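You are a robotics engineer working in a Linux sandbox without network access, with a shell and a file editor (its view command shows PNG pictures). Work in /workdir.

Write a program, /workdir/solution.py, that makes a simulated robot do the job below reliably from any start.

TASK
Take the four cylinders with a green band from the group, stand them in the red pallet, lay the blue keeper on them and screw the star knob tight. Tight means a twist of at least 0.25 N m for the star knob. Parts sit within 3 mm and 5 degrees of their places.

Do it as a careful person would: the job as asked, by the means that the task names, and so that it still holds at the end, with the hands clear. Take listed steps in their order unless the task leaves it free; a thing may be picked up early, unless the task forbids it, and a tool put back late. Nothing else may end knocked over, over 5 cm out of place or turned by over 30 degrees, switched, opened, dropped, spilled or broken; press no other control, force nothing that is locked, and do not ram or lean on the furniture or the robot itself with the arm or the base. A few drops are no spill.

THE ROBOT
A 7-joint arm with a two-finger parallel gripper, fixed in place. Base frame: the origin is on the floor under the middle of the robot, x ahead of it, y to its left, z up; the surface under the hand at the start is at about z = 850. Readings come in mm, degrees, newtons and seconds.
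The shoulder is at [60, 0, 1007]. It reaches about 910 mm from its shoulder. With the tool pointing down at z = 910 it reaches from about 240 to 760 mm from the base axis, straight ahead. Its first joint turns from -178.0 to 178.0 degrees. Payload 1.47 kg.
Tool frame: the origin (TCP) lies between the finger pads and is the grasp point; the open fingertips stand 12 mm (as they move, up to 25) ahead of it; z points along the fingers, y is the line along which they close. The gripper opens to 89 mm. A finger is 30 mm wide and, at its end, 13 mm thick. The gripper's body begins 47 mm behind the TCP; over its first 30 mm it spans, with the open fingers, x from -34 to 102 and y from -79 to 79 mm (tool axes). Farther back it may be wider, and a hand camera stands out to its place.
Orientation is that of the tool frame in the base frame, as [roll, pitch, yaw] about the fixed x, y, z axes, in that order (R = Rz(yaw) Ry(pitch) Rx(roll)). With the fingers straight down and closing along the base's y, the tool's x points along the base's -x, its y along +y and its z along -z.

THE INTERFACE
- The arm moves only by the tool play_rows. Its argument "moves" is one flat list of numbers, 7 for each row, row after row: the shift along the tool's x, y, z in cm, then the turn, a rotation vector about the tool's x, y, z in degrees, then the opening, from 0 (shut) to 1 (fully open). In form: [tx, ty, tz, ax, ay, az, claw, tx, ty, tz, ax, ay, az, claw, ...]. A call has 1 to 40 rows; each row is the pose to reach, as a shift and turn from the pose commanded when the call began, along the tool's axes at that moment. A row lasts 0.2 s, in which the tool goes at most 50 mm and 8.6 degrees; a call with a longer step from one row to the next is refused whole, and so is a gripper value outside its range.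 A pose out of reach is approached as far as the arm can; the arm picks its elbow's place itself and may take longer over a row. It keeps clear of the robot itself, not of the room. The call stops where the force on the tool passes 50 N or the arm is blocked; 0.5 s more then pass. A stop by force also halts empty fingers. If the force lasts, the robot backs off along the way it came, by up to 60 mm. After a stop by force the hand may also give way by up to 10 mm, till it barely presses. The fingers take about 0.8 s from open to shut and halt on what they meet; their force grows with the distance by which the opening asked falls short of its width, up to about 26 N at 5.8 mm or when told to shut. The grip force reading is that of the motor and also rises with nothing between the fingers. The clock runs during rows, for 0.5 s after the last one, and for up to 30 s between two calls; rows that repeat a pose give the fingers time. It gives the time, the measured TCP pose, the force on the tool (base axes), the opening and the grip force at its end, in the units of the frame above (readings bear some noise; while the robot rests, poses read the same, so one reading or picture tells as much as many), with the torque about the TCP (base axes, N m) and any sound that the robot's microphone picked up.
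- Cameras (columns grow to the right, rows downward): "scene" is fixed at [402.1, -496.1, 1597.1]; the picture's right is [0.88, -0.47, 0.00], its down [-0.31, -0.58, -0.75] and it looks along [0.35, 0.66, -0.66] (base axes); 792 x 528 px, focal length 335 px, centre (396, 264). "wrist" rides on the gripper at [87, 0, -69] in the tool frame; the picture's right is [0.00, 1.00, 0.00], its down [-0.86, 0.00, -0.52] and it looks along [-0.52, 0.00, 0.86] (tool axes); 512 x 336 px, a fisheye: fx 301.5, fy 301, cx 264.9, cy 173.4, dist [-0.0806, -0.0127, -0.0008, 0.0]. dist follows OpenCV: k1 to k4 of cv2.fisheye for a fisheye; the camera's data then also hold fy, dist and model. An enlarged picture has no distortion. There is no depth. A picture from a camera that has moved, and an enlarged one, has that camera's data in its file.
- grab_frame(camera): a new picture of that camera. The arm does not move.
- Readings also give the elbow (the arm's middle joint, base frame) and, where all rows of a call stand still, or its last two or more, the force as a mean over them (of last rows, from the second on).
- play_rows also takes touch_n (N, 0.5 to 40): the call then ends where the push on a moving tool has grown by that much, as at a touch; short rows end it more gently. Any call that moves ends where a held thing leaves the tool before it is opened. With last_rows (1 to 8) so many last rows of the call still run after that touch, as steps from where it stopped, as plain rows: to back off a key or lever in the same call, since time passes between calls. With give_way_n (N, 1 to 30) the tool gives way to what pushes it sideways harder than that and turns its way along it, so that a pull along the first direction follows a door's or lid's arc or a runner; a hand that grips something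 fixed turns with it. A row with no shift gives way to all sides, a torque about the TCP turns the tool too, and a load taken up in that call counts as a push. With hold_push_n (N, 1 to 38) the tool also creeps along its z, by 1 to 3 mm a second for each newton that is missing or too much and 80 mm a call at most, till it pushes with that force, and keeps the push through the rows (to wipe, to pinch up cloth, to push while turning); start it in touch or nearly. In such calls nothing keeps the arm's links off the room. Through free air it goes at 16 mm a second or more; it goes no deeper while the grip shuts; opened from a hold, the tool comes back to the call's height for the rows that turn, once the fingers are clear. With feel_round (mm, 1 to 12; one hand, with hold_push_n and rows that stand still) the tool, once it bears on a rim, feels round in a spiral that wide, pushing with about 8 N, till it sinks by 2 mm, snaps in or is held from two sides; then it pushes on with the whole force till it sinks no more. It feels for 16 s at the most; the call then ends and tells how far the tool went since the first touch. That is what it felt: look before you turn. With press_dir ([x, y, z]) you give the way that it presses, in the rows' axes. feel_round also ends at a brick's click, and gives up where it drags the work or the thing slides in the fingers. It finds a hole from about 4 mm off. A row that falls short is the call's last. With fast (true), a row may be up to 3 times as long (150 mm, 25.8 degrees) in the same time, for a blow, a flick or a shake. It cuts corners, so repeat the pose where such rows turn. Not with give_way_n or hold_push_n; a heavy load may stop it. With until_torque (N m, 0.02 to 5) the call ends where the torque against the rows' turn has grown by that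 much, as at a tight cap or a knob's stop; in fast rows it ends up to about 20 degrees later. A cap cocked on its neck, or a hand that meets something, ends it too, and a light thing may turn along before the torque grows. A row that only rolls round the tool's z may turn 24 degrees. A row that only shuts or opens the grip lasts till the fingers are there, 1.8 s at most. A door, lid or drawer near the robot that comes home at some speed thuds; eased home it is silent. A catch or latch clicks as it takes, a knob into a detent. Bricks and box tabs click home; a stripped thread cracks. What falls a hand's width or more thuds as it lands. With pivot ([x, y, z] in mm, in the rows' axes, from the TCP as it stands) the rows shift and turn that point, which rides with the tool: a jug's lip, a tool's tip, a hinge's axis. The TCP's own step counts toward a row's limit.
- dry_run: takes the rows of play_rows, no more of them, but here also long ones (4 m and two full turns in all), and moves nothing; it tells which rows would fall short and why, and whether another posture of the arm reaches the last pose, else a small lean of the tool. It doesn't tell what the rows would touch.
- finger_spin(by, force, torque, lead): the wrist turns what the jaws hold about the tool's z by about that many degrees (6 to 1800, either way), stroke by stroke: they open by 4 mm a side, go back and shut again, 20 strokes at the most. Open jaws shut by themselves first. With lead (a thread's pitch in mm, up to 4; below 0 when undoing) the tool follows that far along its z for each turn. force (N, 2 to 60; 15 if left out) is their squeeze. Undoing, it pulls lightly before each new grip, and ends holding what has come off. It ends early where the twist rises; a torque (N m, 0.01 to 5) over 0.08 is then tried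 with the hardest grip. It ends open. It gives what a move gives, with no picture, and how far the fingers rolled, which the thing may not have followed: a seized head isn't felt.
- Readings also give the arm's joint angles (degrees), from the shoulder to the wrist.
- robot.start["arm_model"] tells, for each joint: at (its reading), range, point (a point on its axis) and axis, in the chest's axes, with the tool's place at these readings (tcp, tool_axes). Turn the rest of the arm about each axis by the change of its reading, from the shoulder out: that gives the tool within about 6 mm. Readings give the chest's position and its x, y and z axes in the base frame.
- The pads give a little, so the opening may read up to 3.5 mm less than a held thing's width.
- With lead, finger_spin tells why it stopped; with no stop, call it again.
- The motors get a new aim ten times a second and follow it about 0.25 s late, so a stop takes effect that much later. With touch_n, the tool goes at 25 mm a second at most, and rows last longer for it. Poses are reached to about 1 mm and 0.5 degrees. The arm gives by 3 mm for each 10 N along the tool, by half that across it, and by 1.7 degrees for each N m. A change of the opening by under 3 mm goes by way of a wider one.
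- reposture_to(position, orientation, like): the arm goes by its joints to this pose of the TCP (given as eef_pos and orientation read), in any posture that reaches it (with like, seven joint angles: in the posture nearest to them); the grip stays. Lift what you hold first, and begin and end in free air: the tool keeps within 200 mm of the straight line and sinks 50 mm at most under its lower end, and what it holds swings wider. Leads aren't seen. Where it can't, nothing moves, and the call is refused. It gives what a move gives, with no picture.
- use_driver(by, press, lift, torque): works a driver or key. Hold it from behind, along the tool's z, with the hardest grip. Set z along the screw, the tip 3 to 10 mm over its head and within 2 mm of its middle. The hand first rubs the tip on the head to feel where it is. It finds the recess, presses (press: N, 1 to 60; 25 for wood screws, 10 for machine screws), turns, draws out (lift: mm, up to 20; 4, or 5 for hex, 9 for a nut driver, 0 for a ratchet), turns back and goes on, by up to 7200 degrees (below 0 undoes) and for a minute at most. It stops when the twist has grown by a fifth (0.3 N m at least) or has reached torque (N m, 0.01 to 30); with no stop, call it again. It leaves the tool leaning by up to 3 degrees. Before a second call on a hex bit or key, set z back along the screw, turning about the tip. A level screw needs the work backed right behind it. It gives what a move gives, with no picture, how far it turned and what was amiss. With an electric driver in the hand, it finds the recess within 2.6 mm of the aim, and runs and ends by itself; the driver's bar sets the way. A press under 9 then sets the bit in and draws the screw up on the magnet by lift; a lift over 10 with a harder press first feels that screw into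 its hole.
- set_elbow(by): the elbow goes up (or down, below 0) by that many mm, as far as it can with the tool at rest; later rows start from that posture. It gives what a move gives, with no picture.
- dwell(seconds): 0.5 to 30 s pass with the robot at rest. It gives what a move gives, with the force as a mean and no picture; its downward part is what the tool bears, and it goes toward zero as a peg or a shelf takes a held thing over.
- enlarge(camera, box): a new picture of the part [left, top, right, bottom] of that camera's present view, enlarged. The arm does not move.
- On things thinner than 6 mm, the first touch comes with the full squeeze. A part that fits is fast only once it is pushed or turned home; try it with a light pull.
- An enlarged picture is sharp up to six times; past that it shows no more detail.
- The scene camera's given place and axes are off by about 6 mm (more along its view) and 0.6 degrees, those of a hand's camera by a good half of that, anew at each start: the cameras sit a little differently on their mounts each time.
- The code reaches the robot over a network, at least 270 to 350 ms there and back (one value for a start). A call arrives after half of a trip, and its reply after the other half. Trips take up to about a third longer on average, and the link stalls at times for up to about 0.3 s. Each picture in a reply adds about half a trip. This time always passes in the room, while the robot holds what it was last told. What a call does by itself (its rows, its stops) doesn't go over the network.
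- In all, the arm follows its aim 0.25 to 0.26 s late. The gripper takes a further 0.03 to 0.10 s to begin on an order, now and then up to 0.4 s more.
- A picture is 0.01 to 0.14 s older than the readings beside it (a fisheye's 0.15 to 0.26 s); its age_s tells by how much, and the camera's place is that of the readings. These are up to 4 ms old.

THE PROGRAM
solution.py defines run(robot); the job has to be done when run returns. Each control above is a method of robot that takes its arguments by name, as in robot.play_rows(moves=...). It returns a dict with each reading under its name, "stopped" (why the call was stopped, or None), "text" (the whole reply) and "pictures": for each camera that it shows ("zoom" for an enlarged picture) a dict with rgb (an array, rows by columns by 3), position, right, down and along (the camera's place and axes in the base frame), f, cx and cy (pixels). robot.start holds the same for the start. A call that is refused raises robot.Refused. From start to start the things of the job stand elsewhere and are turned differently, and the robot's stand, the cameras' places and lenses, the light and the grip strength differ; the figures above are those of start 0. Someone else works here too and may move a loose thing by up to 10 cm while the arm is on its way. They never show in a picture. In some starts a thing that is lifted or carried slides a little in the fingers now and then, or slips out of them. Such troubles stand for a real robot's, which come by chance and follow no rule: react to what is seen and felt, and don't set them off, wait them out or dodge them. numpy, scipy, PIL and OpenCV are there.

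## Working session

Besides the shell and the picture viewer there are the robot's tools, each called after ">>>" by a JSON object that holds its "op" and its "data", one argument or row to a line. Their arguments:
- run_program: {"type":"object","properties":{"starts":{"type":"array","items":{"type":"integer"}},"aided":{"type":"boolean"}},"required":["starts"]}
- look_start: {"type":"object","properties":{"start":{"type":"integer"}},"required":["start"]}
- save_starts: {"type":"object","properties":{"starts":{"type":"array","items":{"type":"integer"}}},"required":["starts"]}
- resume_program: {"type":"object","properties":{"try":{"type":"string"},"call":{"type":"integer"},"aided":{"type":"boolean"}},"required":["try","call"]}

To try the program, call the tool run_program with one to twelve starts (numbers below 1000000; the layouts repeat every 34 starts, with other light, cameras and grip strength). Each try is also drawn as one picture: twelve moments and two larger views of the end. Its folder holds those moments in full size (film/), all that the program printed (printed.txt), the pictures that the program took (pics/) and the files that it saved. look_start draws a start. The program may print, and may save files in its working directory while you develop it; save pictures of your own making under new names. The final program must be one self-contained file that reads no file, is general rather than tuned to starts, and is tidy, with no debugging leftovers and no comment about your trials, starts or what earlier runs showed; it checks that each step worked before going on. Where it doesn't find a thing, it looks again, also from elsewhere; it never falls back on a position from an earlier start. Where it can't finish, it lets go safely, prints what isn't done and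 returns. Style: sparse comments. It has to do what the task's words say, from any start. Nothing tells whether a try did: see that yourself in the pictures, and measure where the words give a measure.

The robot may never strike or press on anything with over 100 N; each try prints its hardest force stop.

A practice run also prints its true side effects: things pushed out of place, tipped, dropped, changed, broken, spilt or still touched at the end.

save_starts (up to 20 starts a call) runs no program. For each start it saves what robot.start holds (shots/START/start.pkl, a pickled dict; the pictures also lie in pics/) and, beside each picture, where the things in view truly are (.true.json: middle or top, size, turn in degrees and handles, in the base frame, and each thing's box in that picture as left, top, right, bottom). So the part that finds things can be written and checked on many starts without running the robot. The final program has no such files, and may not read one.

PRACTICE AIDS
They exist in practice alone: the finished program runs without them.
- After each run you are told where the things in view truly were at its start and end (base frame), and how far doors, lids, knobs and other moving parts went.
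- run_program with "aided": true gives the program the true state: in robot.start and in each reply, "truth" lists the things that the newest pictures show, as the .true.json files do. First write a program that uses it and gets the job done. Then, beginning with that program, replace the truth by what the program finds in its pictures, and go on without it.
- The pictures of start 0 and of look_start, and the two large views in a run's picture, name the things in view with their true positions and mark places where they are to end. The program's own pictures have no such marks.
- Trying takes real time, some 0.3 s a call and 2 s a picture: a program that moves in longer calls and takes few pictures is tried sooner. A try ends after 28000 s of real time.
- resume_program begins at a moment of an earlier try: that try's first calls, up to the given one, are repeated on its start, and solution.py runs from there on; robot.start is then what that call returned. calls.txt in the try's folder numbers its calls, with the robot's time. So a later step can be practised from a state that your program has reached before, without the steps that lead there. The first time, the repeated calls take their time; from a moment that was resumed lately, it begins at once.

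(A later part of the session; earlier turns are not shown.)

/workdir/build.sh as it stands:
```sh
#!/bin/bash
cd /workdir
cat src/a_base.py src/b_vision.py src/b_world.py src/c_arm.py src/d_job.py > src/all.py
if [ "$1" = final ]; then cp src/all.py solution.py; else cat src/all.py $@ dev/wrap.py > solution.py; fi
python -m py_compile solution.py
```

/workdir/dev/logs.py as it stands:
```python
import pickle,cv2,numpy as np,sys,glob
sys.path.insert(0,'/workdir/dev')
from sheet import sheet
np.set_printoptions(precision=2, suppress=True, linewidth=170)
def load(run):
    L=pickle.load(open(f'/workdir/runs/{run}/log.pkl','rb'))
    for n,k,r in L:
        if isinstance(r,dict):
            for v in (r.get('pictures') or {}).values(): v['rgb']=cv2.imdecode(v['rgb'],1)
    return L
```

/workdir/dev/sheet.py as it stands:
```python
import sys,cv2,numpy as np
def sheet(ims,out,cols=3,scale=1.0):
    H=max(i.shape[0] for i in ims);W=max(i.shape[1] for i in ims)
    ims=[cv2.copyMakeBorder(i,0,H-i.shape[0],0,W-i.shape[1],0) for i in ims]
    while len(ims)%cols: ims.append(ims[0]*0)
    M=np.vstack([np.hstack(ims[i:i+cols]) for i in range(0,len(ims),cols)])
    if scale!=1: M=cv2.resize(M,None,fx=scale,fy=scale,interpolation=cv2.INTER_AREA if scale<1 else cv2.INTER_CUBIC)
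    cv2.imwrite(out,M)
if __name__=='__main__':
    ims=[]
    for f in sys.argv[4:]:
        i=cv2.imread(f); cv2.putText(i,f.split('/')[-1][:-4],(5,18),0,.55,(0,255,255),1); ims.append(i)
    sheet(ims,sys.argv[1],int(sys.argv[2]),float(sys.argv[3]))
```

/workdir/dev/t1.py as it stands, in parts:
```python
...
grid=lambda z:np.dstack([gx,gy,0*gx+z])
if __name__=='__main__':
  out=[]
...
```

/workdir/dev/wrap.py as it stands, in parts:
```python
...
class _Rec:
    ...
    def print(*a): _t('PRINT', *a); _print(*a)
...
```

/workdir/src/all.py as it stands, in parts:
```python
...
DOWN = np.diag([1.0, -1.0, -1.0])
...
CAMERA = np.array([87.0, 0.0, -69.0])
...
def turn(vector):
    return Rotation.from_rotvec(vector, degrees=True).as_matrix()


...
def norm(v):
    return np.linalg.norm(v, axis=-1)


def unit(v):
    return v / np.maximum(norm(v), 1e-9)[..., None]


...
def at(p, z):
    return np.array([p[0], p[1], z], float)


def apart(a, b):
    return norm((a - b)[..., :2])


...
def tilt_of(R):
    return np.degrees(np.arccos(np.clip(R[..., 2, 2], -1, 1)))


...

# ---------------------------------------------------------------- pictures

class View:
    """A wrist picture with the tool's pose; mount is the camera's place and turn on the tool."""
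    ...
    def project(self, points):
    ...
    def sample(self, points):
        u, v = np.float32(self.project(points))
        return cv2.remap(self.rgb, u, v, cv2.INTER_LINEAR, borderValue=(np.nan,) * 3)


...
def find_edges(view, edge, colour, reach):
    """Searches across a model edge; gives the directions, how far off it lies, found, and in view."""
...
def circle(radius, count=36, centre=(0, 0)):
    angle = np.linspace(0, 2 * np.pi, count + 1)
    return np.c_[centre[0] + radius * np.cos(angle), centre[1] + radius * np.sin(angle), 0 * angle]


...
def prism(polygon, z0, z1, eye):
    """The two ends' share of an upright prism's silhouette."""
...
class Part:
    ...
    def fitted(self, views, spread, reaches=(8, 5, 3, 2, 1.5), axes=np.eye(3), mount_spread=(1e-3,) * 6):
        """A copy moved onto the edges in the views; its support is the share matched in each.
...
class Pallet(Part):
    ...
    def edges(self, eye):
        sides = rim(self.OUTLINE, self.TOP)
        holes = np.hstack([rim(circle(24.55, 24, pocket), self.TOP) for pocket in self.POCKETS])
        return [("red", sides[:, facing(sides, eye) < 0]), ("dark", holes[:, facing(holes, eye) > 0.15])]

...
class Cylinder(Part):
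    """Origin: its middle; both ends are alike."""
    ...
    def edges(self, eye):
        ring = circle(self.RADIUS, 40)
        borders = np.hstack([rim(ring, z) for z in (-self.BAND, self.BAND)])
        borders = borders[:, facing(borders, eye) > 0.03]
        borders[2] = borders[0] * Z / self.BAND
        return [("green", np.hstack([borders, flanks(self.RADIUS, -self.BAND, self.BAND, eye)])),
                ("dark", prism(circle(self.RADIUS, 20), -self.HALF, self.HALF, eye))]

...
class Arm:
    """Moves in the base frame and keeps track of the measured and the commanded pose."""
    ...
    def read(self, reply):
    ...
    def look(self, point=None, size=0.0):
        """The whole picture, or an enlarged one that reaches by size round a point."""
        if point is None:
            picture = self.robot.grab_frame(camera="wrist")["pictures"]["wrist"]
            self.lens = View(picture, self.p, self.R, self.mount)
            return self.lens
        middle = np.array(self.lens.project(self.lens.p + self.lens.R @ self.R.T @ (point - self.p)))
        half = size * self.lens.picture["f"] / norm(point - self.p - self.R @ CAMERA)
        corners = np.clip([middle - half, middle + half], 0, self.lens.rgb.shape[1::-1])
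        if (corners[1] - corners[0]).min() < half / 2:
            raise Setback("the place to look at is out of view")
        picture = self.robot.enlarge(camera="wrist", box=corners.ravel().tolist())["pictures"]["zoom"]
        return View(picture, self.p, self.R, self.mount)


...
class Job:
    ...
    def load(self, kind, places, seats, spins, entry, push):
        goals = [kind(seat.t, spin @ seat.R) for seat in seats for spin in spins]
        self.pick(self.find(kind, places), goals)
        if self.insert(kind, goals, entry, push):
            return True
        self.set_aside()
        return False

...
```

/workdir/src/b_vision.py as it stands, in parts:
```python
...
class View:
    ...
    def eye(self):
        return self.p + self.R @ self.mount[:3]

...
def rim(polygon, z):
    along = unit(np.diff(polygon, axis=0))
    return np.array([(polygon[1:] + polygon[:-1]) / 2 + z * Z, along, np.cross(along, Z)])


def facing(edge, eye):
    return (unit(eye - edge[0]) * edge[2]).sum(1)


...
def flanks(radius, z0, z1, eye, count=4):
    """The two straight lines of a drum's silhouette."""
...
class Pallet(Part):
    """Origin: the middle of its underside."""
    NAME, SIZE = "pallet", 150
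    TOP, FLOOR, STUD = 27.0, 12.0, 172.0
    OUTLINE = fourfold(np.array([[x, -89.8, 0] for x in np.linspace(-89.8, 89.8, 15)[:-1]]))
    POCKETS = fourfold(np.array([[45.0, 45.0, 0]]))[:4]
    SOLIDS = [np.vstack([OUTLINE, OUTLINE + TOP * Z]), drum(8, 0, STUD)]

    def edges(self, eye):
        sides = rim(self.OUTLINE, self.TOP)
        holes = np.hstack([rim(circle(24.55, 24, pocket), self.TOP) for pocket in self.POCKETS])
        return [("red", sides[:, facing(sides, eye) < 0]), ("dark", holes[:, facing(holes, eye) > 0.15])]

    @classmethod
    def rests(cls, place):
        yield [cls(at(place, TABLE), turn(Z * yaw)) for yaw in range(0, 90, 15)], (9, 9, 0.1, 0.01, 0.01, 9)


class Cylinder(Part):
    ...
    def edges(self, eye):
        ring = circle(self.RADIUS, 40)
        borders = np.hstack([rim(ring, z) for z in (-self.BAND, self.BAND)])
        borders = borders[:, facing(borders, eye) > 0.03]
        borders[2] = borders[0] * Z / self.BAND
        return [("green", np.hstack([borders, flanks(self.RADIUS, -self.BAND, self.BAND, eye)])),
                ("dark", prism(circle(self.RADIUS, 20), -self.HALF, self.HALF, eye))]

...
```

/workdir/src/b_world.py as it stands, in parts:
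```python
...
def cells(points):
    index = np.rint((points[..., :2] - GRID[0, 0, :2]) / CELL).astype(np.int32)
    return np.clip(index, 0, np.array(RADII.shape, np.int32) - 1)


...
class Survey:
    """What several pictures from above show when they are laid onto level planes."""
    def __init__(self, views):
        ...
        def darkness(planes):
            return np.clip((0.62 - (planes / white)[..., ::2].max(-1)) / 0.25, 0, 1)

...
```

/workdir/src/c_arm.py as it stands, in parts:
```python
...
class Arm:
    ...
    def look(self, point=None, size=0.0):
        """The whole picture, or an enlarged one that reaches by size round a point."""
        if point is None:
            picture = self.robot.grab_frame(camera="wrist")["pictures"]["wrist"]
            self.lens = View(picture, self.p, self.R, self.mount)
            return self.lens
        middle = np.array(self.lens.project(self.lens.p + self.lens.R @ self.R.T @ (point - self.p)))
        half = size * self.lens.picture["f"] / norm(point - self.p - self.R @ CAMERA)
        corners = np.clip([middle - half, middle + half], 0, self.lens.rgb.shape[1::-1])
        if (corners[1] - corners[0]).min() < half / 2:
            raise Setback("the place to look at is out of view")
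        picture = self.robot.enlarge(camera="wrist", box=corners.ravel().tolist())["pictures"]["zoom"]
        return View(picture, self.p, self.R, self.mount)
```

View /workdir/pics/s_a.png

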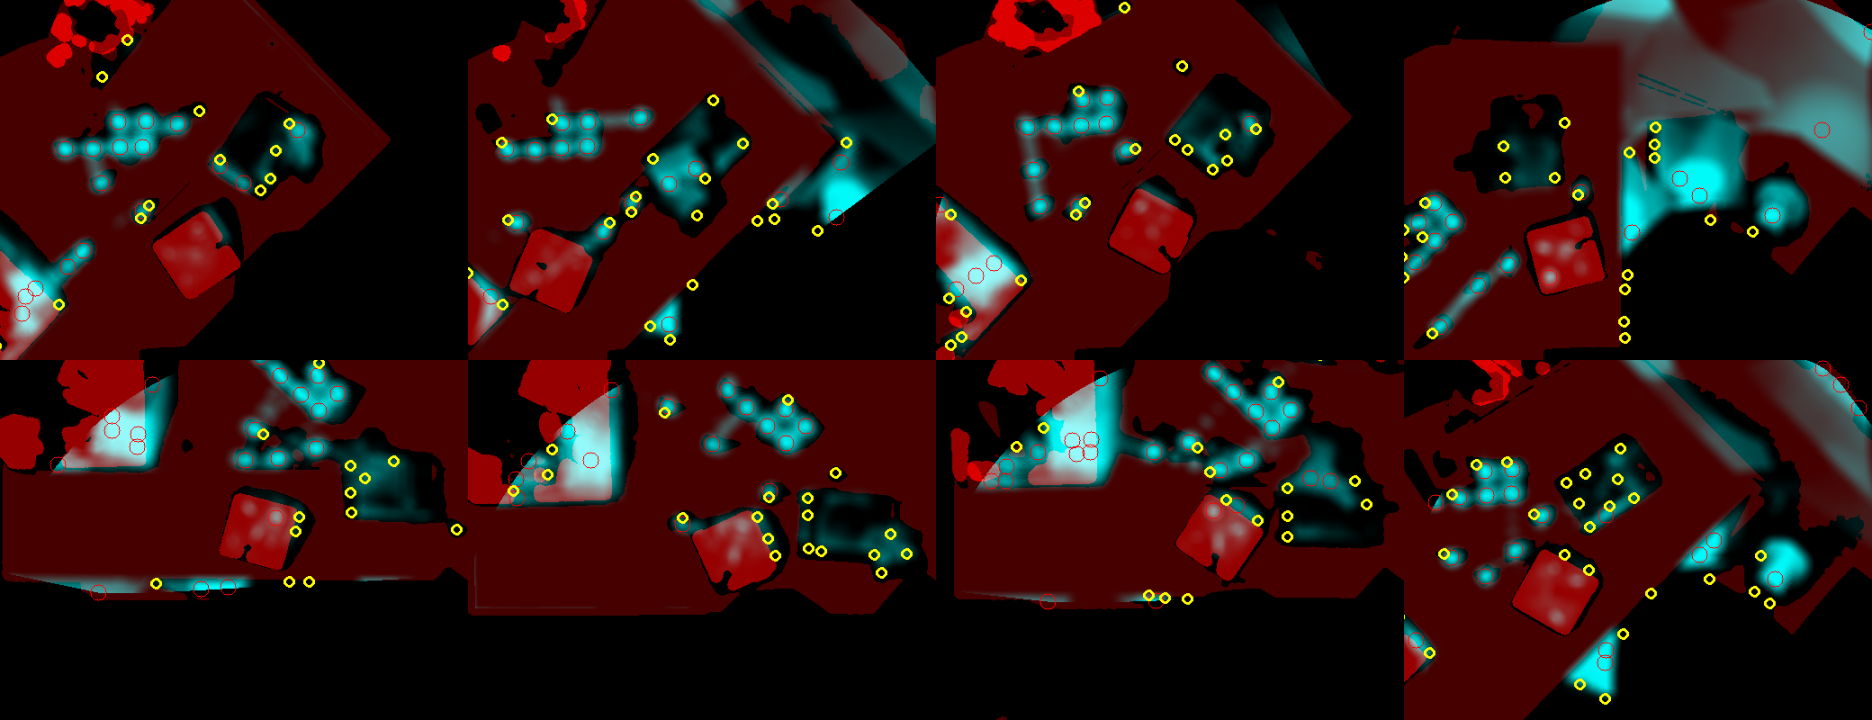

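```bash
cd /workdir; sed -i 's|np.clip((0.62 - (planes / white)\[..., ::2\].max(-1)) / 0.25, 0, 1)|np.clip((0.52 - (planes / white)[..., ::2].max(-1)) / 0.22, 0, 1)|' src/b_world.py; grep -n "0.52" src/b_world.py; ./build.sh
```

```text
62:            return np.clip((0.52 - (planes / white)[..., ::2].max(-1)) / 0.22, 0, 1)
```

>>> {"op": "run_program", "data": {
  "starts": [0],
  "aided": true
}}

```text
start 0: the program ran to its end; ended at 570 s after 272 calls; force stops 0; side effects: pal tube3 is still touched; picture: runs/021_start0/film.png
truly, at the start (base frame, mm): transfer pallet middle [186.0, 324.0, 936.0], turned 77.0 degrees; banded cylinder middle [324.0, 483.0, 909.0], turned 151.0 degrees; banded cylinder middle [544.0, 306.0, 909.0], turned 142.0 degrees; banded cylinder middle [363.0, 696.0, 909.0], turned 90.0 degrees; banded cylinder middle [184.0, 575.0, 909.0], turned -93.0 degrees; keeper cross middle [403.0, 110.0, 874.0], turned -20.0 degrees; star knob middle [549.0, 103.0, 869.0], turned -30.0 degrees
truly, at the end (base frame, mm): transfer pallet middle [186.0, 324.0, 936.0], turned 77.0 degrees; banded cylinder middle [239.0, 357.0, 921.0], turned 131.0 degrees; banded cylinder middle [153.0, 379.0, 921.0], turned -57.0 degrees; banded cylinder middle [363.0, 696.0, 909.0], turned 90.0 degrees; banded cylinder middle [230.0, 549.0, 909.0], turned -116.0 degrees; keeper cross middle [403.0, 110.0, 874.0], turned -20.0 degrees; star knob middle [549.0, 103.0, 869.0], turned -30.0 degrees; black cylinder middle [484.0, 590.0, 909.0], turned -8.0 degrees; black cylinder middle [488.0, 517.0, 909.0], turned 29.0 degrees; black cylinder middle [484.0, 666.0, 909.0], turned -45.0 degrees; black cylinder middle [490.0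, 443.0, 909.0], turned 66.0 degrees; black cylinder middle [560.0, 517.0, 909.0], turned 140.0 degrees; black cylinder middle [564.0, 443.0, 909.0], turned 103.0 degrees
Setback: stopped while carrying: stopped in row 23: the force on the tool changed by as much as was asked; the commanded pose now lies on the row's line, as far along as the tool got.
Setback: stopped while carrying: stopped in row 5: the force on the tool changed by as much as was asked; the commanded pose now lies on the row's line, as far along as the tool got.
Setback: stopped while carrying: stopped in row 2: the force on the tool changed by as much as was asked; the commanded pose now lies on the row's line, as far along as the tool got.
Setback: stopped while carrying: stopped in row 2: the force on the tool changed by as much as was asked; the commanded pose now lies on the row's line, as far along as the tool got.
Setback: stopped while carrying: stopped in row 2: the force on the tool changed by as much as was asked; the commanded pose now lies on the row's line, as far along as the tool got.
Setback: stopped while carrying: stopped in row 2: the force on the tool changed by as much as was asked; the commanded pose now lies on the row's line, as far along as the tool got.
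Setback: stopped while carrying: stopped in row 2: the force on the tool changed by as much as was asked; the commanded pose now lies on the row's line, as far along as the tool got.
Setback: stopped while carrying: stopped in row 2: the force on the tool changed by as much as was asked; the commanded pose now lies on the row's line, as far along as the tool got.
Setback: stopped while carrying: stopped in row 3: the force on the tool changed by as much as was asked; the commanded pose now lies on the row's line, as far along as the tool got.
Setback: stopped while carrying: stopped in row 2: the force on the tool changed by as much as was asked; the commanded pose now lies on the row's line, as far along as the tool got.
Setback: stopped while carrying: stopped in row 2: the force on the tool changed by as much as was asked; the commanded pose now lies on the row's line, as far along as the tool got.
Not done: 2 cylinder(s), the keeper and the knob.
```

```bash
cd /workdir; head -70 runs/021_start0/trace.txt | cut -c1-190
```

```text
#29 identify Pallet [184.6 319.7 849.9] tilt 0.0 sup [0.95 0.78 0.99] err [-1.4 -4.3 -0.1] yaw -0.0 ttilt 0
#38 fitted calibrate Pallet [185.7 324.5 849.9] tilt 0.0 sup [0.95 0.84 0.99 0.92 0.94 0.79 0.94] err [-0.3  0.5 -0.1] yaw -0.3 ttilt 0
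#40 calibrate [ 90.89  -1.86 -71.65  -0.05   0.33   0.2 ]
#46 identify Cylinder [324.1 483.9 906.9] tilt 0.2 sup [0.75 0.67 0.88] err [ 0.1  0.9 -2.1] yaw 0.0 ttilt 0
#46 choose_grasp [324. 484. 938.] r 551 twist 1 lean 0
#49 fitted pick Cylinder [323.3 483.  906.6] tilt 0.1 sup [0.7] err [-0.7 -0.  -2.4] yaw -0.0 ttilt 0
#51 call play_rows t=110 p=[322.7 482.3 937.6] F=[-0.4, 0.6, 0.4] T=[-0.03, 0.02, 0.01] o=69.1 
#51 take_on [ 1.1  0.2 31. ] axis [-0.2  0.5  0. ] open 69.1
#54 fitted examine Cylinder [322.1 482.2 932.7] tilt 0.3 sup [0.75] err [-0.9 -0.8 -2.3] yaw 0.0 ttilt 0
#54 take_on [ 0.5  0.1 30.2] axis [0.  0.1 0. ] open 46.3
#54 route to [ 239.  358. 1002.] z 965..1002 len 163 twist 23
#55 call play_rows t=126 p=[238.5 359.1 979. ] F=[0.6, 0.1, -6.0] T=[0.01, 0.04, 0.01] o=46.3 
#56 fitted examine Cylinder [240.3 360.2 948.5] tilt 3.8 sup [0.62] err [ 0.3  0.2 -1.5] yaw -0.0 ttilt 0
#56 take_on [ 2.1  0.2 30.5] axis [-0.   3.7  0. ] open 46.3
#56 fitted insert Pallet [184.7 324.3 849.9] tilt 0.0 sup [0.48] err [-1.3  0.3 -0.1] yaw -0.3 ttilt 0
#60 call play_rows t=134 p=[240.7 358.8 965.4] F=[0.9, -0.5, -4.4] T=[0.0, -0.01, 0.03] o=46.3 stopped in row 10: the force on the tool chan
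#61 fitted examine Cylinder [239.7 357.9 934.8] tilt 0.4 sup [0.57] err [-1.3 -1.1 -2.2] yaw -0.0 ttilt 5
#61 take_on [ 0.7  0.2 30.6] axis [-0.1  4.1  0. ] open 46.3
#63 fitted examine Cylinder [236.3 356.4 949.6] tilt 2.7 sup [0.65] err [-0.7 -0.6 -1.4] yaw 0.0 ttilt 4
#63 take_on [ 0.5  0.4 30.5] axis [-0.2  0.7  0. ] open 46.3
#63 fitted insert Pallet [184.9 323.6 849.9] tilt 0.0 sup [0.43] err [-1.1 -0.4 -0.1] yaw -0.3 ttilt 0
#67 call play_rows t=146 p=[238.5 357.1 950.4] F=[-0.1, 0.5, 2.0] T=[-0.09, -0.07, 0.05] o=46.3 
#68 fitted examine Cylinder [239.1 357.2 919.8] tilt 1.1 sup [0.67] err [ 0.1 -0.8 -1.2] yaw 0.0 ttilt 0
#68 take_on [ 0.9  0.3 30.6] axis [-0.1  1.7  0. ] open 46.3
#93 identify Pallet [184.9 324.9 850. ] tilt 0.0 sup [0.75 0.94 0.91] err [-1.1  0.9 -0. ] yaw -0.3 ttilt 0
#93 fitted sits Cylinder [238.5 358.  917.9] tilt 0.2 sup [0.59 0.54 0.69] err [-0.5  1.  -3.1] yaw 0.0 ttilt 0
#99 identify Cylinder [544.3 305.9 906.3] tilt 0.1 sup [0.8  0.67 0.84] err [ 0.3 -0.1 -2.7] yaw 0.0 ttilt 0
#99 choose_grasp [544. 306. 937.] r 573 twist 72 lean 0
#102 fitted pick Cylinder [543.1 306.9 906.1] tilt 0.0 sup [0.67] err [-0.9  0.9 -2.9] yaw -0.0 ttilt 0
#105 call play_rows t=222 p=[542.1 308.  937. ] F=[0.0, 0.0, -0.6] T=[-0.01, -0.03, 0.0] o=69.0 
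#105 take_on [ 1.4  0.1 30.9] axis [ 0.2 -0.1  0. ] open 69.0
#108 fitted examine Cylinder [543.6 306.5 931. ] tilt 0.1 sup [0.63] err [-0.4 -0.5 -1. ] yaw 0.0 ttilt 0
#108 take_on [ 0.8  0.2 31.8] axis [ 0.1 -0.2  0. ] open 46.2
#108 route to [ 152.  377. 1000.] z 967..1000 len 439 twist -43
#110 call play_rows t=250 p=[152.8 376.3 980.2] F=[-0.2, -0.5, -7.0] T=[-0.01, -0.02, 0.01] o=46.2 
#111 fitted examine Cylinder [152.4 377.3 948.3] tilt 0.3 sup [0.72] err [ 0.4 -0.7 -0.7] yaw -0.0 ttilt 0
#111 take_on [ 1.1  0.1 31.9] axis [-0.   0.1  0. ] open 46.2
#111 fitted insert Pallet [185.5 323.7 849.9] tilt 0.0 sup [0.36] err [-0.5 -0.3 -0.1] yaw -0.1 ttilt 0
#115 call play_rows t=259 p=[152.5 376.5 952. ] F=[0.6, -1.0, 0.2] T=[-0.02, 0.06, 0.04] o=46.2 
#116 fitted examine Cylinder [152.1 377.  919.3] tilt 0.3 sup [0.75] err [ 0.1 -1.  -1.7] yaw -0.0 ttilt 0
#116 take_on [ 0.7  0.1 32.7] axis [-0.1  0.5  0. ] open 46.2
#141 identify Pallet [184.6 325.4 850. ] tilt 0.0 sup [0.68 0.87 0.8 ] err [-1.4  1.5  0. ] yaw -0.4 ttilt 0
#141 fitted sits Cylinder [150.9 378.2 923.6] tilt 0.1 sup [0.5  0.31 0.55] err [-1.1  0.2  2.6] yaw -0.0 ttilt 0
#141 fitted sits Cylinder [237.4 358.  923.5] tilt 0.2 sup [0.55 0.44 0.53] err [-1.6  1.   2.5] yaw -0.0 ttilt 0
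#147 identify Cylinder [152.  377.9 917.9] tilt 0.1 sup [0.78 0.53 0.69] err [-0.  -0.1 -3.1] yaw -0.0 ttilt 0
#147 choose_grasp [152. 378. 949.] r 389 twist -54 lean 5
#150 fitted pick Cylinder [152.8 377.2 918.4] tilt 0.4 sup [0.77] err [ 0.8 -0.8 -2.6] yaw 0.0 ttilt 0
#154 call play_rows t=330 p=[153.2 377.4 950.3] F=[-0.7, 0.4, -0.8] T=[0.0, -0.05, -0.04] o=68.7 
#154 take_on [ 2.9 -0.4 31.8] axis [0.  5.4 0. ] open 68.7
#157 fitted examine Cylinder [144.8 386.1 940.6] tilt 6.4 sup [0.47] err [-6.2  7.1 18.6] yaw 0.0 ttilt 0
#157 fitted examine Cylinder [143.5 387.8 944.2] tilt 6.9 sup [0.45] err [-7.5  8.8 22.2] yaw 0.0 ttilt 0
#157 fitted examine Cylinder [158.3 370.  944.3] tilt 20.4 sup [0.09] err [ 7.3 -9.  22.3] yaw 0.0 ttilt 0
#157 fitted examine Cylinder [142.9 388.4 942.8] tilt 22.5 sup [0.18] err [-8.1  9.4 20.8] yaw 0.0 ttilt 0
#157 fitted examine Cylinder [159.8 368.4 943.4] tilt 20.6 sup [0.11] err [  8.8 -10.6  21.4] yaw -0.0 ttilt 0
#157 fitted examine Cylinder [136.5 395.9 949.4] tilt 44.2 sup [0.1] err [-14.5  16.9  27.4] yaw -0.0 ttilt 0
#157 fitted examine Cylinder [167.6 359.2 952.2] tilt 43.8 sup [0.17] err [ 16.6 -19.8  30.2] yaw 0.0 ttilt 0
#157 take_on [15.6  0.  32.8] axis [-0.2 -1.3  0. ] open 46.5
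#157 route to [ 214.  254. 1010.] z 1005..1010 len 334 twist -11
#159 call play_rows t=353 p=[213.6 254.4 992.1] F=[-0.3, -0.6, -6.2] T=[-0.03, 0.02, -0.04] o=46.5 stopped in row 23: the force on the tool chan
#159 PRINT Setback: stopped while carrying: stopped in row 23: the force on the tool changed by as much as was asked; the commanded pose now lies on the row's line, as far along as the tool 
#160 fitted examine Cylinder [219.6 271.7 962. ] tilt 1.2 sup [0.34] err [ 3.6  9.7 22. ] yaw 0.0 ttilt 7
#160 fitted examine Cylinder [220.4 274.1 968.8] tilt 7.1 sup [0.26] err [ 4.4 12.1 28.8] yaw -0.0 ttilt 7
#160 fitted examine Cylinder [216.9 264.2 955.6] tilt 11.1 sup [0.25] err [ 0.9  2.2 15.6] yaw 0.0 ttilt 7
#160 fitted examine Cylinder [221.7 277.6 974.9] tilt 22.8 sup [0.21] err [ 5.7 15.6 34.9] yaw -0.0 ttilt 7
#160 fitted examine Cylinder [214.3 257.4 951.2] tilt 27.6 sup [0.4] err [-1.7 -4.6 11.2] yaw -0.0 ttilt 7
#160 fitted examine Cylinder [224.2 284.1 985. ] tilt 36.9 sup [0.13] err [ 8.2 22.1 45. ] yaw -0.0 ttilt 7
#160 fitted examine Cylinder [209.2 243.  957.5] tilt 44.8 sup [0.37] err [ -6.8 -19.   17.5] yaw -0.0 ttilt 7
#160 take_on [ 2.3 -0.  41. ] axis [ -0.2 -28.7   0. ] open 46.5
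#160 route to [359. 429. 970.] z 970..1017 len 271 twist -5
#162 call play_rows t=369 p=[359.2 428.8 970.4] F=[0.0, 0.2, -6.6] T=[-0.14, 0.08, -0.04] o=46.5 
```

```bash
cd /workdir; cat > dev/rv.py <<'E'
from logs import *
import re,warnings,time
exec(open('/workdir/src/all.py').read())
NAMES={Pallet:'transfer pallet',Cylinder:'banded cylinder',Keeper:'keeper cross',Knob:'star knob'}
UP={Pallet:86,Cylinder:0,Keeper:20,Knob:15.2}
class Run:
    def __init__(s,name):
        s.L=load(name);s.name=name
        class Rb: start=s.L[0][2]
        a=Arm(Rb);s.pose={}
        try: s.trace=open(f'/workdir/runs/{name}/trace.txt').read()
        except OSError: s.trace=''
        m=re.search(r'calibrate \[(.*)\]',s.trace)
        s.mount=np.array(m.group(1).split(),float) if m else a.mount
        for i,(n,k,r) in enumerate(s.L):
            if isinstance(r,dict) and 'eef_pos' in r: a.read(r)
            s.pose[i]=a.p,a.R
    def view(s,i):
        P=s.L[i][2]['pictures'];return View(P.get('zoom') or P['wrist'],*s.pose[i],s.mount.copy())
    def truth(s,i,kind=None):
        return [t for t in s.L[i][2].get('truth') or [] if kind is None or t['name']==NAMES[kind]]
    def calls(s,name): return [i for i,e in enumerate(s.L) if e[0]==name]
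def true_part(kind,t): return kind(np.array(t['centre'])-UP[kind]*Z,turn(Z*t['yaw']))
def overlay(part,v,reach=2,gain=1.0,text=''):
    im=np.uint8(np.clip(np.nan_to_num(v.rgb[...,::-1])*gain,0,255)).copy()
    if part is not None:
      for col,e in part.edges(part.R.T@(v.eye-part.t)):
        if not e.size: continue
        e=e@part.R.T;e[0]+=part.t;ac,off,f,vis=find_edges(v,e,col,reach)
        for u,w,o,d in zip(*v.project(e[0]),f,off):
            if abs(u)+abs(w)<1e4: cv2.circle(im,(int(u*16),int(w*16)),26,(0,255,255) if o and abs(d)<.8 else (255,0,255) if o else (0,0,255),-1,cv2.LINE_AA,4)
    cv2.putText(im,text,(5,18),0,.55,(255,255,255),1)
    return im
E
cat > dev/t4.py <<'E'
from rv import *
r=Run('021_start0');ims=[]
for i,t in ((42,[324,483,909]),(46,[324,483,909]),(49,[324,483,909]),(54,[323,483,935]),(56,[239.5,359,950]),(141,[152,378,921])):
    ims.append(overlay(Cylinder(t),r.view(i),3,1.3,str(i)))
sheet(ims,'/workdir/pics/s_a.png',3,1)
E
cd dev; python t4.py
```

```text
(no output)
```

View /workdir/pics/s_a.png

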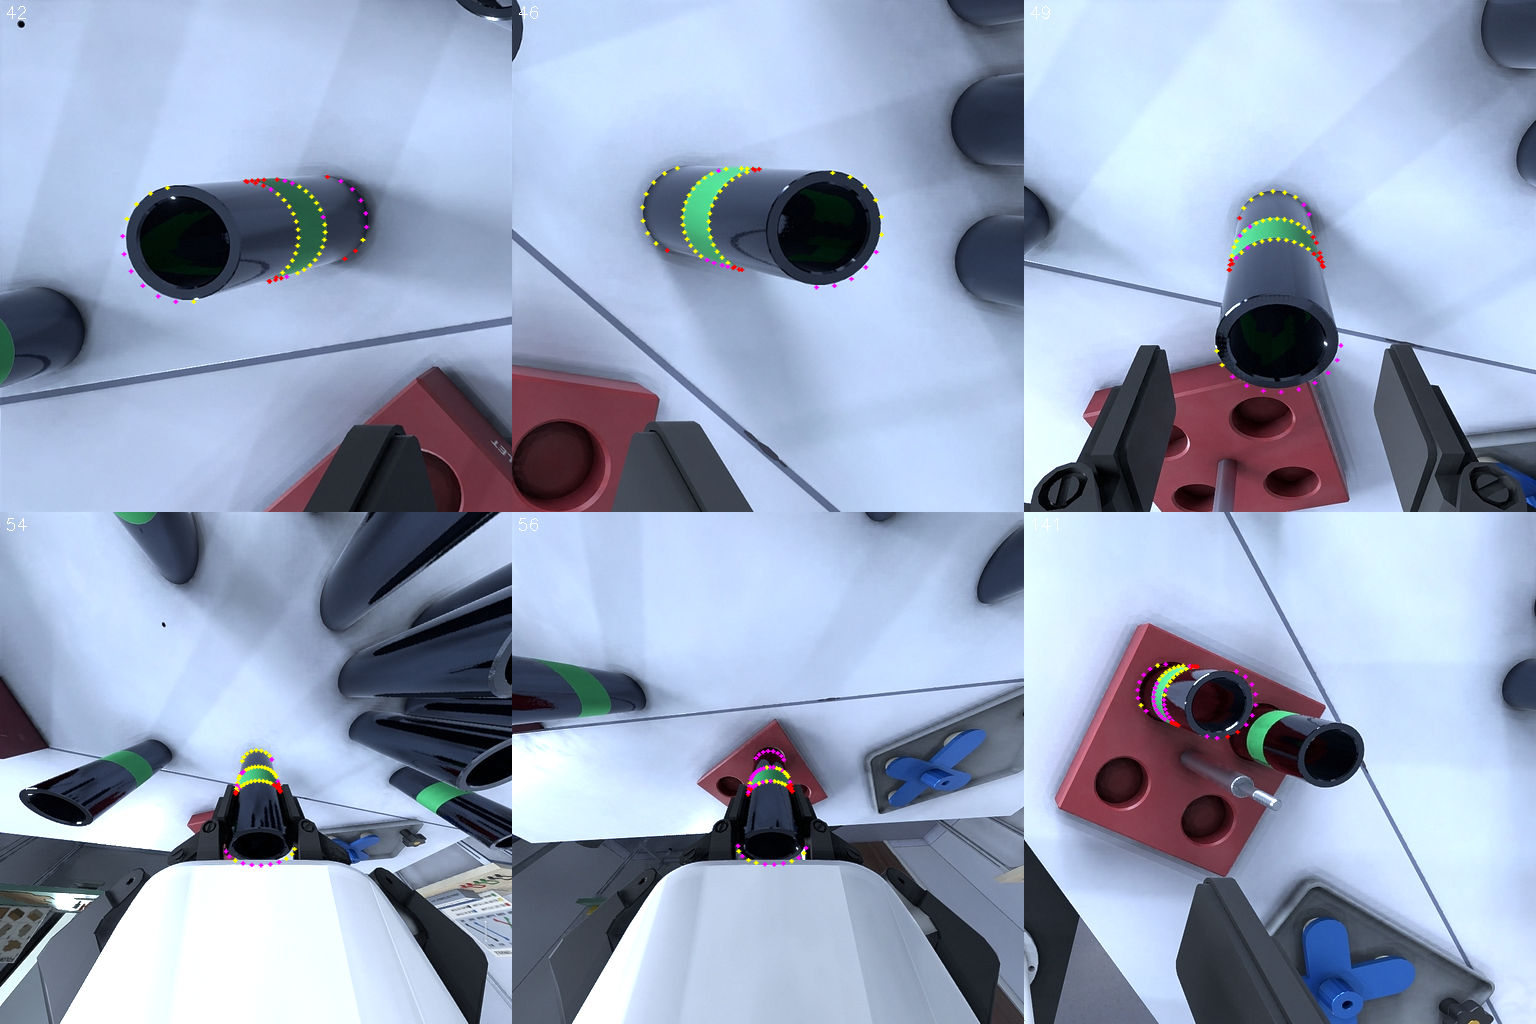

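```bash
cd /workdir/dev; cat > t4.py <<'E'
from rv import *
r=Run('021_start0');ims=[]
for i,t in ((42,[324,483,909]),(44,[324,483,909]),(49,[323.5,483,909]),(102,[543.5,306.5,909]),(54,[322.6,482.4,934.5]),(111,[152.4,377.3,949])):
    v=r.view(i);g=np.moveaxis(np.mgrid[-30:30:.2,-30:30:.2,0:1][...,0],0,-1)
    im=np.uint8(np.clip(np.nan_to_num(v.sample(g+t+59*Z))[...,::-1]**.7*7,0,255)).copy()
    for rr in (19,22.5): 
        for p in circle(rr,24): cv2.circle(im,(int(150+5*p[1]),int(150+5*p[0])),1,(0,255,255),-1)
    ims.append(im)
sheet(ims,'/workdir/pics/s_a.png',6,1)
# free fit of model parameters on multi-view sets
for idx,t in (((42,44,46,49),[324,483,909]),((95,97,99,102),[544,306,909])):
  V=[r.view(i) for i in idx]
  for rr,hh in ((23.5,59),(22.8,59),(22.3,59),(23.5,57.5),(23.2,58.3)):
    class C(Cylinder):
        def edges(s,eye): return [Cylinder.edges(s,eye)[0],('dark',prism(circle(rr,20),-hh,hh,eye))]
    p=C(t).fitted(V,(5,5,5,1,1,.01));print(rr,hh,p.t,p.support)
E
python t4.py
```

```text
23.5 59 [323.64 483.37 906.89] [0.73 0.67 0.88 0.75]
22.8 59 [323.83 483.6  908.24] [0.64 0.37 0.86 0.72]
22.3 59 [323.96 483.66 908.77] [0.61 0.27 0.78 0.63]
23.5 57.5 [323.82 483.76 908.93] [0.66 0.67 0.88 0.7 ]
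23.2 58.3 [323.81 483.66 908.4 ] [0.66 0.67 0.86 0.72]
23.5 59 [543.6  306.47 906.4 ] [0.8  0.67 0.84 0.67]
22.8 59 [543.7  306.35 907.89] [0.69 0.37 0.81 0.65]
22.3 59 [543.7  306.33 908.37] [0.64 0.27 0.73 0.62]
23.5 57.5 [543.87 306.19 908.56] [0.67 0.67 0.84 0.65]
23.2 58.3 [543.81 306.26 908.18] [0.67 0.67 0.84 0.67]
```

View /workdir/pics/s_a.png

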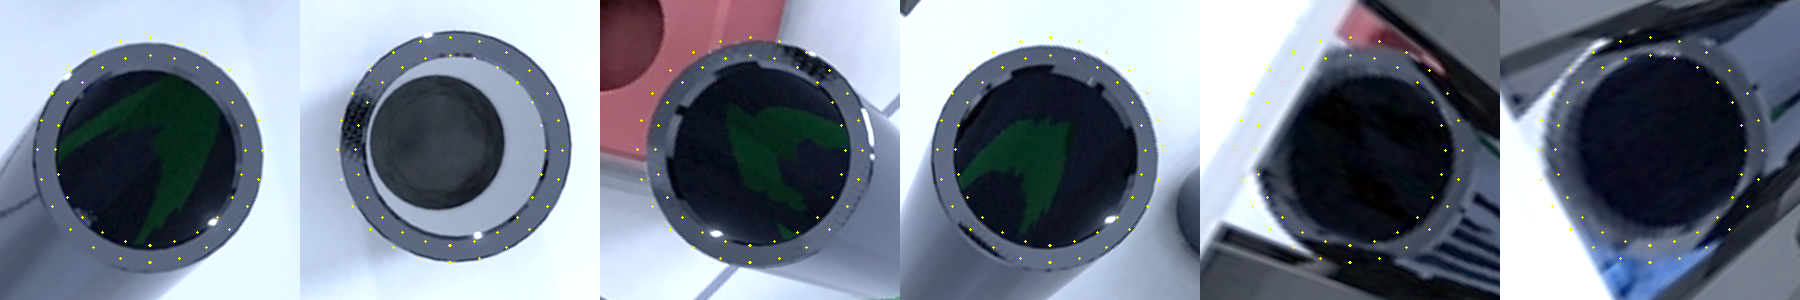

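```bash
cd /workdir; grep -E "call|route|choose|identify" runs/021_start0/trace.txt | sed -n '22,40p' | cut -c1-170; python - <<'E'
s=open('src/b_vision.py').read()
i=s.index('        ring = circle(self.RADIUS, 40)');j=s.index('    @classmethod',i)
s=s[:i]+'''        borders = np.hstack([rim(circle(self.RADIUS, 48), z) for z in (-self.BAND, self.BAND)])
        borders = borders[:, (unit(at(eye, 0)) * borders[2]).sum(1) > 0.55]
        borders[2] = borders[0] * Z / self.BAND
        dark = [flanks(self.RADIUS, -self.HALF, self.HALF, eye, 6)]
        if abs(eye[2]) > self.HALF + 0.4 * norm(eye[:2]):
            end = rim(circle(23.3, 20), np.sign(eye[2]) * 57.7)
            dark.append(end[:, facing(end, eye) < 0])
            if norm(eye[:2]) > 0.25 * abs(eye[2]):
                dark.append(rim(circle(17.8, 20), np.sign(eye[2]) * 58))
        return [("green", borders), ("dark", np.hstack(dark))]

'''+s[j:]
open('src/b_vision.py','w').write(s)
s=open('src/c_arm.py').read()
s=s.replace('half = size * self.lens.picture["f"] / norm(point - self.p - self.R @ CAMERA)','half = self.lens.picture["f"] * np.arctan2(size, norm(point - self.p - self.R @ CAMERA))')
open('src/c_arm.py','w').write(s)
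E
./build.sh; cd dev; cat > t4.py <<'E'
from rv import *
r=Run('021_start0');ims=[]
for idx,t in (((42,44,46),[324,483,909]),((49,),[324,483,909]),((95,97,99),[544,306,909]),((102,),[544,306,909]),((137,139,141),[152,378,921]),((137,139,141),[239,357,921]),((137,139,141),[132,291,921]),((137,139,141),[219,270,921]),((89,91,93),[152,378,921])):
  V=[r.view(i) for i in idx]
  p=Cylinder(t).fitted(V,(5,5,5,1,1,.01));print(idx,p.t-t,p.support,tilt_of(p.R).round(1))
for i in (54,56,61,63,68,108,111,116):
    v=r.view(i);t=r.truth(i,Cylinder);t=min(t,key=lambda t:norm(t['centre']-v.p))
    p=Cylinder(v.p+v.R@[0,0,31],v.R@DOWN).fitted([v],(5, 0.4, 5, 0.7, 6, 3), (12, 8, 5, 3, 2, 1.5), axes=v.R);print(i,(p.t-v.p)@v.R,p.t-t['centre'],p.support,tilt_of(p.R).round(1),t['tilt'])
E
python t4.py
```

```text
#160 route to [359. 429. 970.] z 970..1017 len 271 twist -5
#162 call play_rows t=369 p=[359.2 428.8 970.4] F=[0.0, 0.2, -6.6] T=[-0.14, 0.08, -0.04] o=46.5 
#165 call play_rows t=375 p=[358.7 429.  961.7] F=[-0.9, -0.1, -5.1] T=[-0.05, 0.01, 0.03] o=46.4 stopped in row 9: the force on the tool chang
#190 identify Pallet [185.1 325.1 850. ] tilt 0.0 sup [0.75 0.92 0.91] err [-0.9  1.1 -0. ] yaw -0.4 ttilt 0
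#196 identify Cylinder [363.  438.  906.4] tilt 0.2 sup [0.69 0.67 0.86] err [ 0.   2.  -2.6] yaw -0.0 ttilt 0
#196 choose_grasp [363. 438. 937.] r 533 twist 5 lean 0
#203 call play_rows t=445 p=[362.9 436.1 937.8] F=[0.3, 1.2, 0.0] T=[-0.03, -0.01, -0.02] o=68.7 
#206 route to [ 151.  378. 1003.] z 966..1003 len 261 twist -43
#207 call play_rows t=464 p=[151.5 377.9 978. ] F=[0.5, 0.4, -6.1] T=[-0.02, 0.03, 0.0] o=46.5 
#211 call play_rows t=472 p=[151.8 379.6 950.4] F=[0.3, 0.2, -3.3] T=[0.0, -0.01, 0.0] o=46.5 
#237 identify Pallet [185.4 325.6 850. ] tilt 0.0 sup [0.66 0.89 0.76] err [-0.6  1.6  0. ] yaw -0.3 ttilt 0
#243 identify Cylinder [183.6 575.  906.1] tilt 0.2 sup [0.78 0.53 0.86] err [-0.4  0.  -2.9] yaw -0.0 ttilt 0
#243 choose_grasp [183. 575. 937.] r 588 twist -32 lean 5
#250 call play_rows t=543 p=[184.8 572.8 938.7] F=[0.3, 0.2, 0.0] T=[-0.02, 0.01, -0.02] o=68.7 
#253 route to [ 219.  271. 1003.] z 966..1004 len 445 twist 119
#254 call play_rows t=551 p=[225.8 546.8 965.7] F=[0.0, 0.5, 0.8] T=[0.05, 0.01, 0.0] o=49.8 stopped in row 5: the force on the tool chang
#255 route to [299. 547. 960.] z 960..963 len 73 twist 11
#256 call play_rows t=553 p=[227.1 547.2 965.5] F=[1.1, 0.9, 2.4] T=[0.02, 0.0, -0.01] o=46.5 stopped in row 2: the force on the tool chang
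#257 route to [296. 551. 959.] z 959..963 len 69 twist 22
(42, 44, 46) [-0.08  0.57  0.75] [0.75 0.45 0.73] 0.1
(49,) [-0.43  0.74 -0.17] [0.81] 0.4
(95, 97, 99) [ 0.07 -0.11  0.62] [0.76 0.32 0.74] 0.1
(102,) [-0.23  0.29 -0.3 ] [0.8] 0.6
(137, 139, 141) [-1.47  0.46  2.43] [0.76 0.31 0.63] 0.4
(137, 139, 141) [-1.35  1.26  1.76] [0.64 0.55 0.78] 0.1
(137, 139, 141) [-2.27  0.64 -1.5 ] [0.01 0.11 0.08] 0.3
(137, 139, 141) [1.21 1.3  1.34] [0.05 0.08 0.01] 0.5
(89, 91, 93) [-0.92  1.04  0.19] [0.03 0.22 0.07] 0.8
54 [ 1.69  0.12 28.11] [-0.32  0.23 -0.25] [0.59] 0.8 0
56 [ 2.3   0.   28.05] [0.33 0.55 0.94] [0.62] 0.4 0
61 [ 2.22  0.13 27.93] [-0.08  0.06  0.39] [0.69] 6.7 5
63 [ 1.57  0.14 28.11] [0.08 0.44 0.86] [0.68] 5.4 4
68 [ 2.73  0.16 27.13] [1.48 0.56 2.21] [0.59] 2.4 0
108 [ 2.24 -0.2  28.92] [ 0.91 -1.09  1.89] [0.66] 2.3 0
111 [ 2.06  0.08 29.99] [-0.04  0.18  1.22] [0.68] 1.9 0
116 [ 2.23  0.14 29.95] [-0.58  0.29  1.02] [0.66] 1.8 0
```

```bash
cd /workdir/dev; cat > t5.py <<'E'
from rv import *
def surveys(r):
    G=r.calls('grab_frame');out=[];cur=[]
    for i in G:
        if cur and (i-cur[-1]>2): out.append(cur);cur=[]
        cur.append(i)
    out.append(cur);return [g[-7:] for g in out if len(g)>=7]
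def show(r,g,verbose=True):
    S=Survey([r.view(i) for i in g]);T={(t['name'],*t['centre']):t for i in g for t in r.truth(i)}.values();msg=f'{r.name} {g[0]} '
    def rep(ps,tr):
        if not tr: return f'{len(ps)}? '
        tr=np.array([t['centre'] for t in tr]);D=apart(np.array(ps).reshape(-1,1,3),tr[None])
        return '['+' '.join(f'{d:.0f}' if d<35 else 'x' for d in D.min(1))+']'+'MISS'*(D.min(0,initial=99)>35).sum()+' '
    for k,n in NAMES.items(): msg+=k.__name__[:3]+rep(S.places[k],[t for t in T if t['name']==n])
    if verbose: print(msg+rep(S.standing,[t for t in T if 'cyl' in t['name']]))
    im=np.dstack([S.tall*250,S.tall*250,S.bare*70+S.clutter*150]).clip(0,255).astype(np.uint8)
    for p in S.standing: cv2.circle(im,tuple(map(int,cells(p)[::-1])),9,(0,0,255),1)
    for p in S.places[Knob]: cv2.circle(im,tuple(map(int,cells(p)[::-1])),5,(0,255,255),2)
    return im[::-1,::-1][30:450,30:550]
if __name__=='__main__':
    ims=[]
    for a in sys.argv[1:]:
        n,*k=a.split(':');r=Run(n);G=surveys(r)
        ims+=[show(r,G[int(j)]) for j in (k or range(len(G)))]
    sheet(ims,'/workdir/pics/s_a.png',min(4,len(ims)),.9)
E
python t5.py 021_start0
```

```text
021_start0 11 Pal[1 x] Cyl[11 7 14 6] Kee[2] Kno[4 x x x x x x x x x x x x] [x 2 2 0 x 2 1 4 5 4 5 6 x] 
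021_start0 75 Pal[1 x] Cyl[11 7 12 3] Kee[2] Kno[4 x x x x x x x x x x x x x x] [x x x 2 0 2 2 2 1 5 4 x 3 x x 6 x x] 
021_start0 123 Pal[2 x] Cyl[11 14 3 3] Kee[2] Kno[4 x x x x x x x x x x x x x x x] [x x x 2 1 3 2 2 3 3 2 3 x 6 x x x x] 
021_start0 172 Pal[1 x] Cyl[12 13 3 8] Kee[2] Kno[4 x x x x x x x x x x x x x x x] [x x x 2 3 x x 2 5 1 1 2 x x 2 x]MISS 
021_start0 219 Pal[4 x] Cyl[11 1 14 3] Kee[2] Kno[4 x x x x x x x x x x x x x x x x x] [x x x 2 x 2 0 4 1 5 5 3 2 x x x x] 
```

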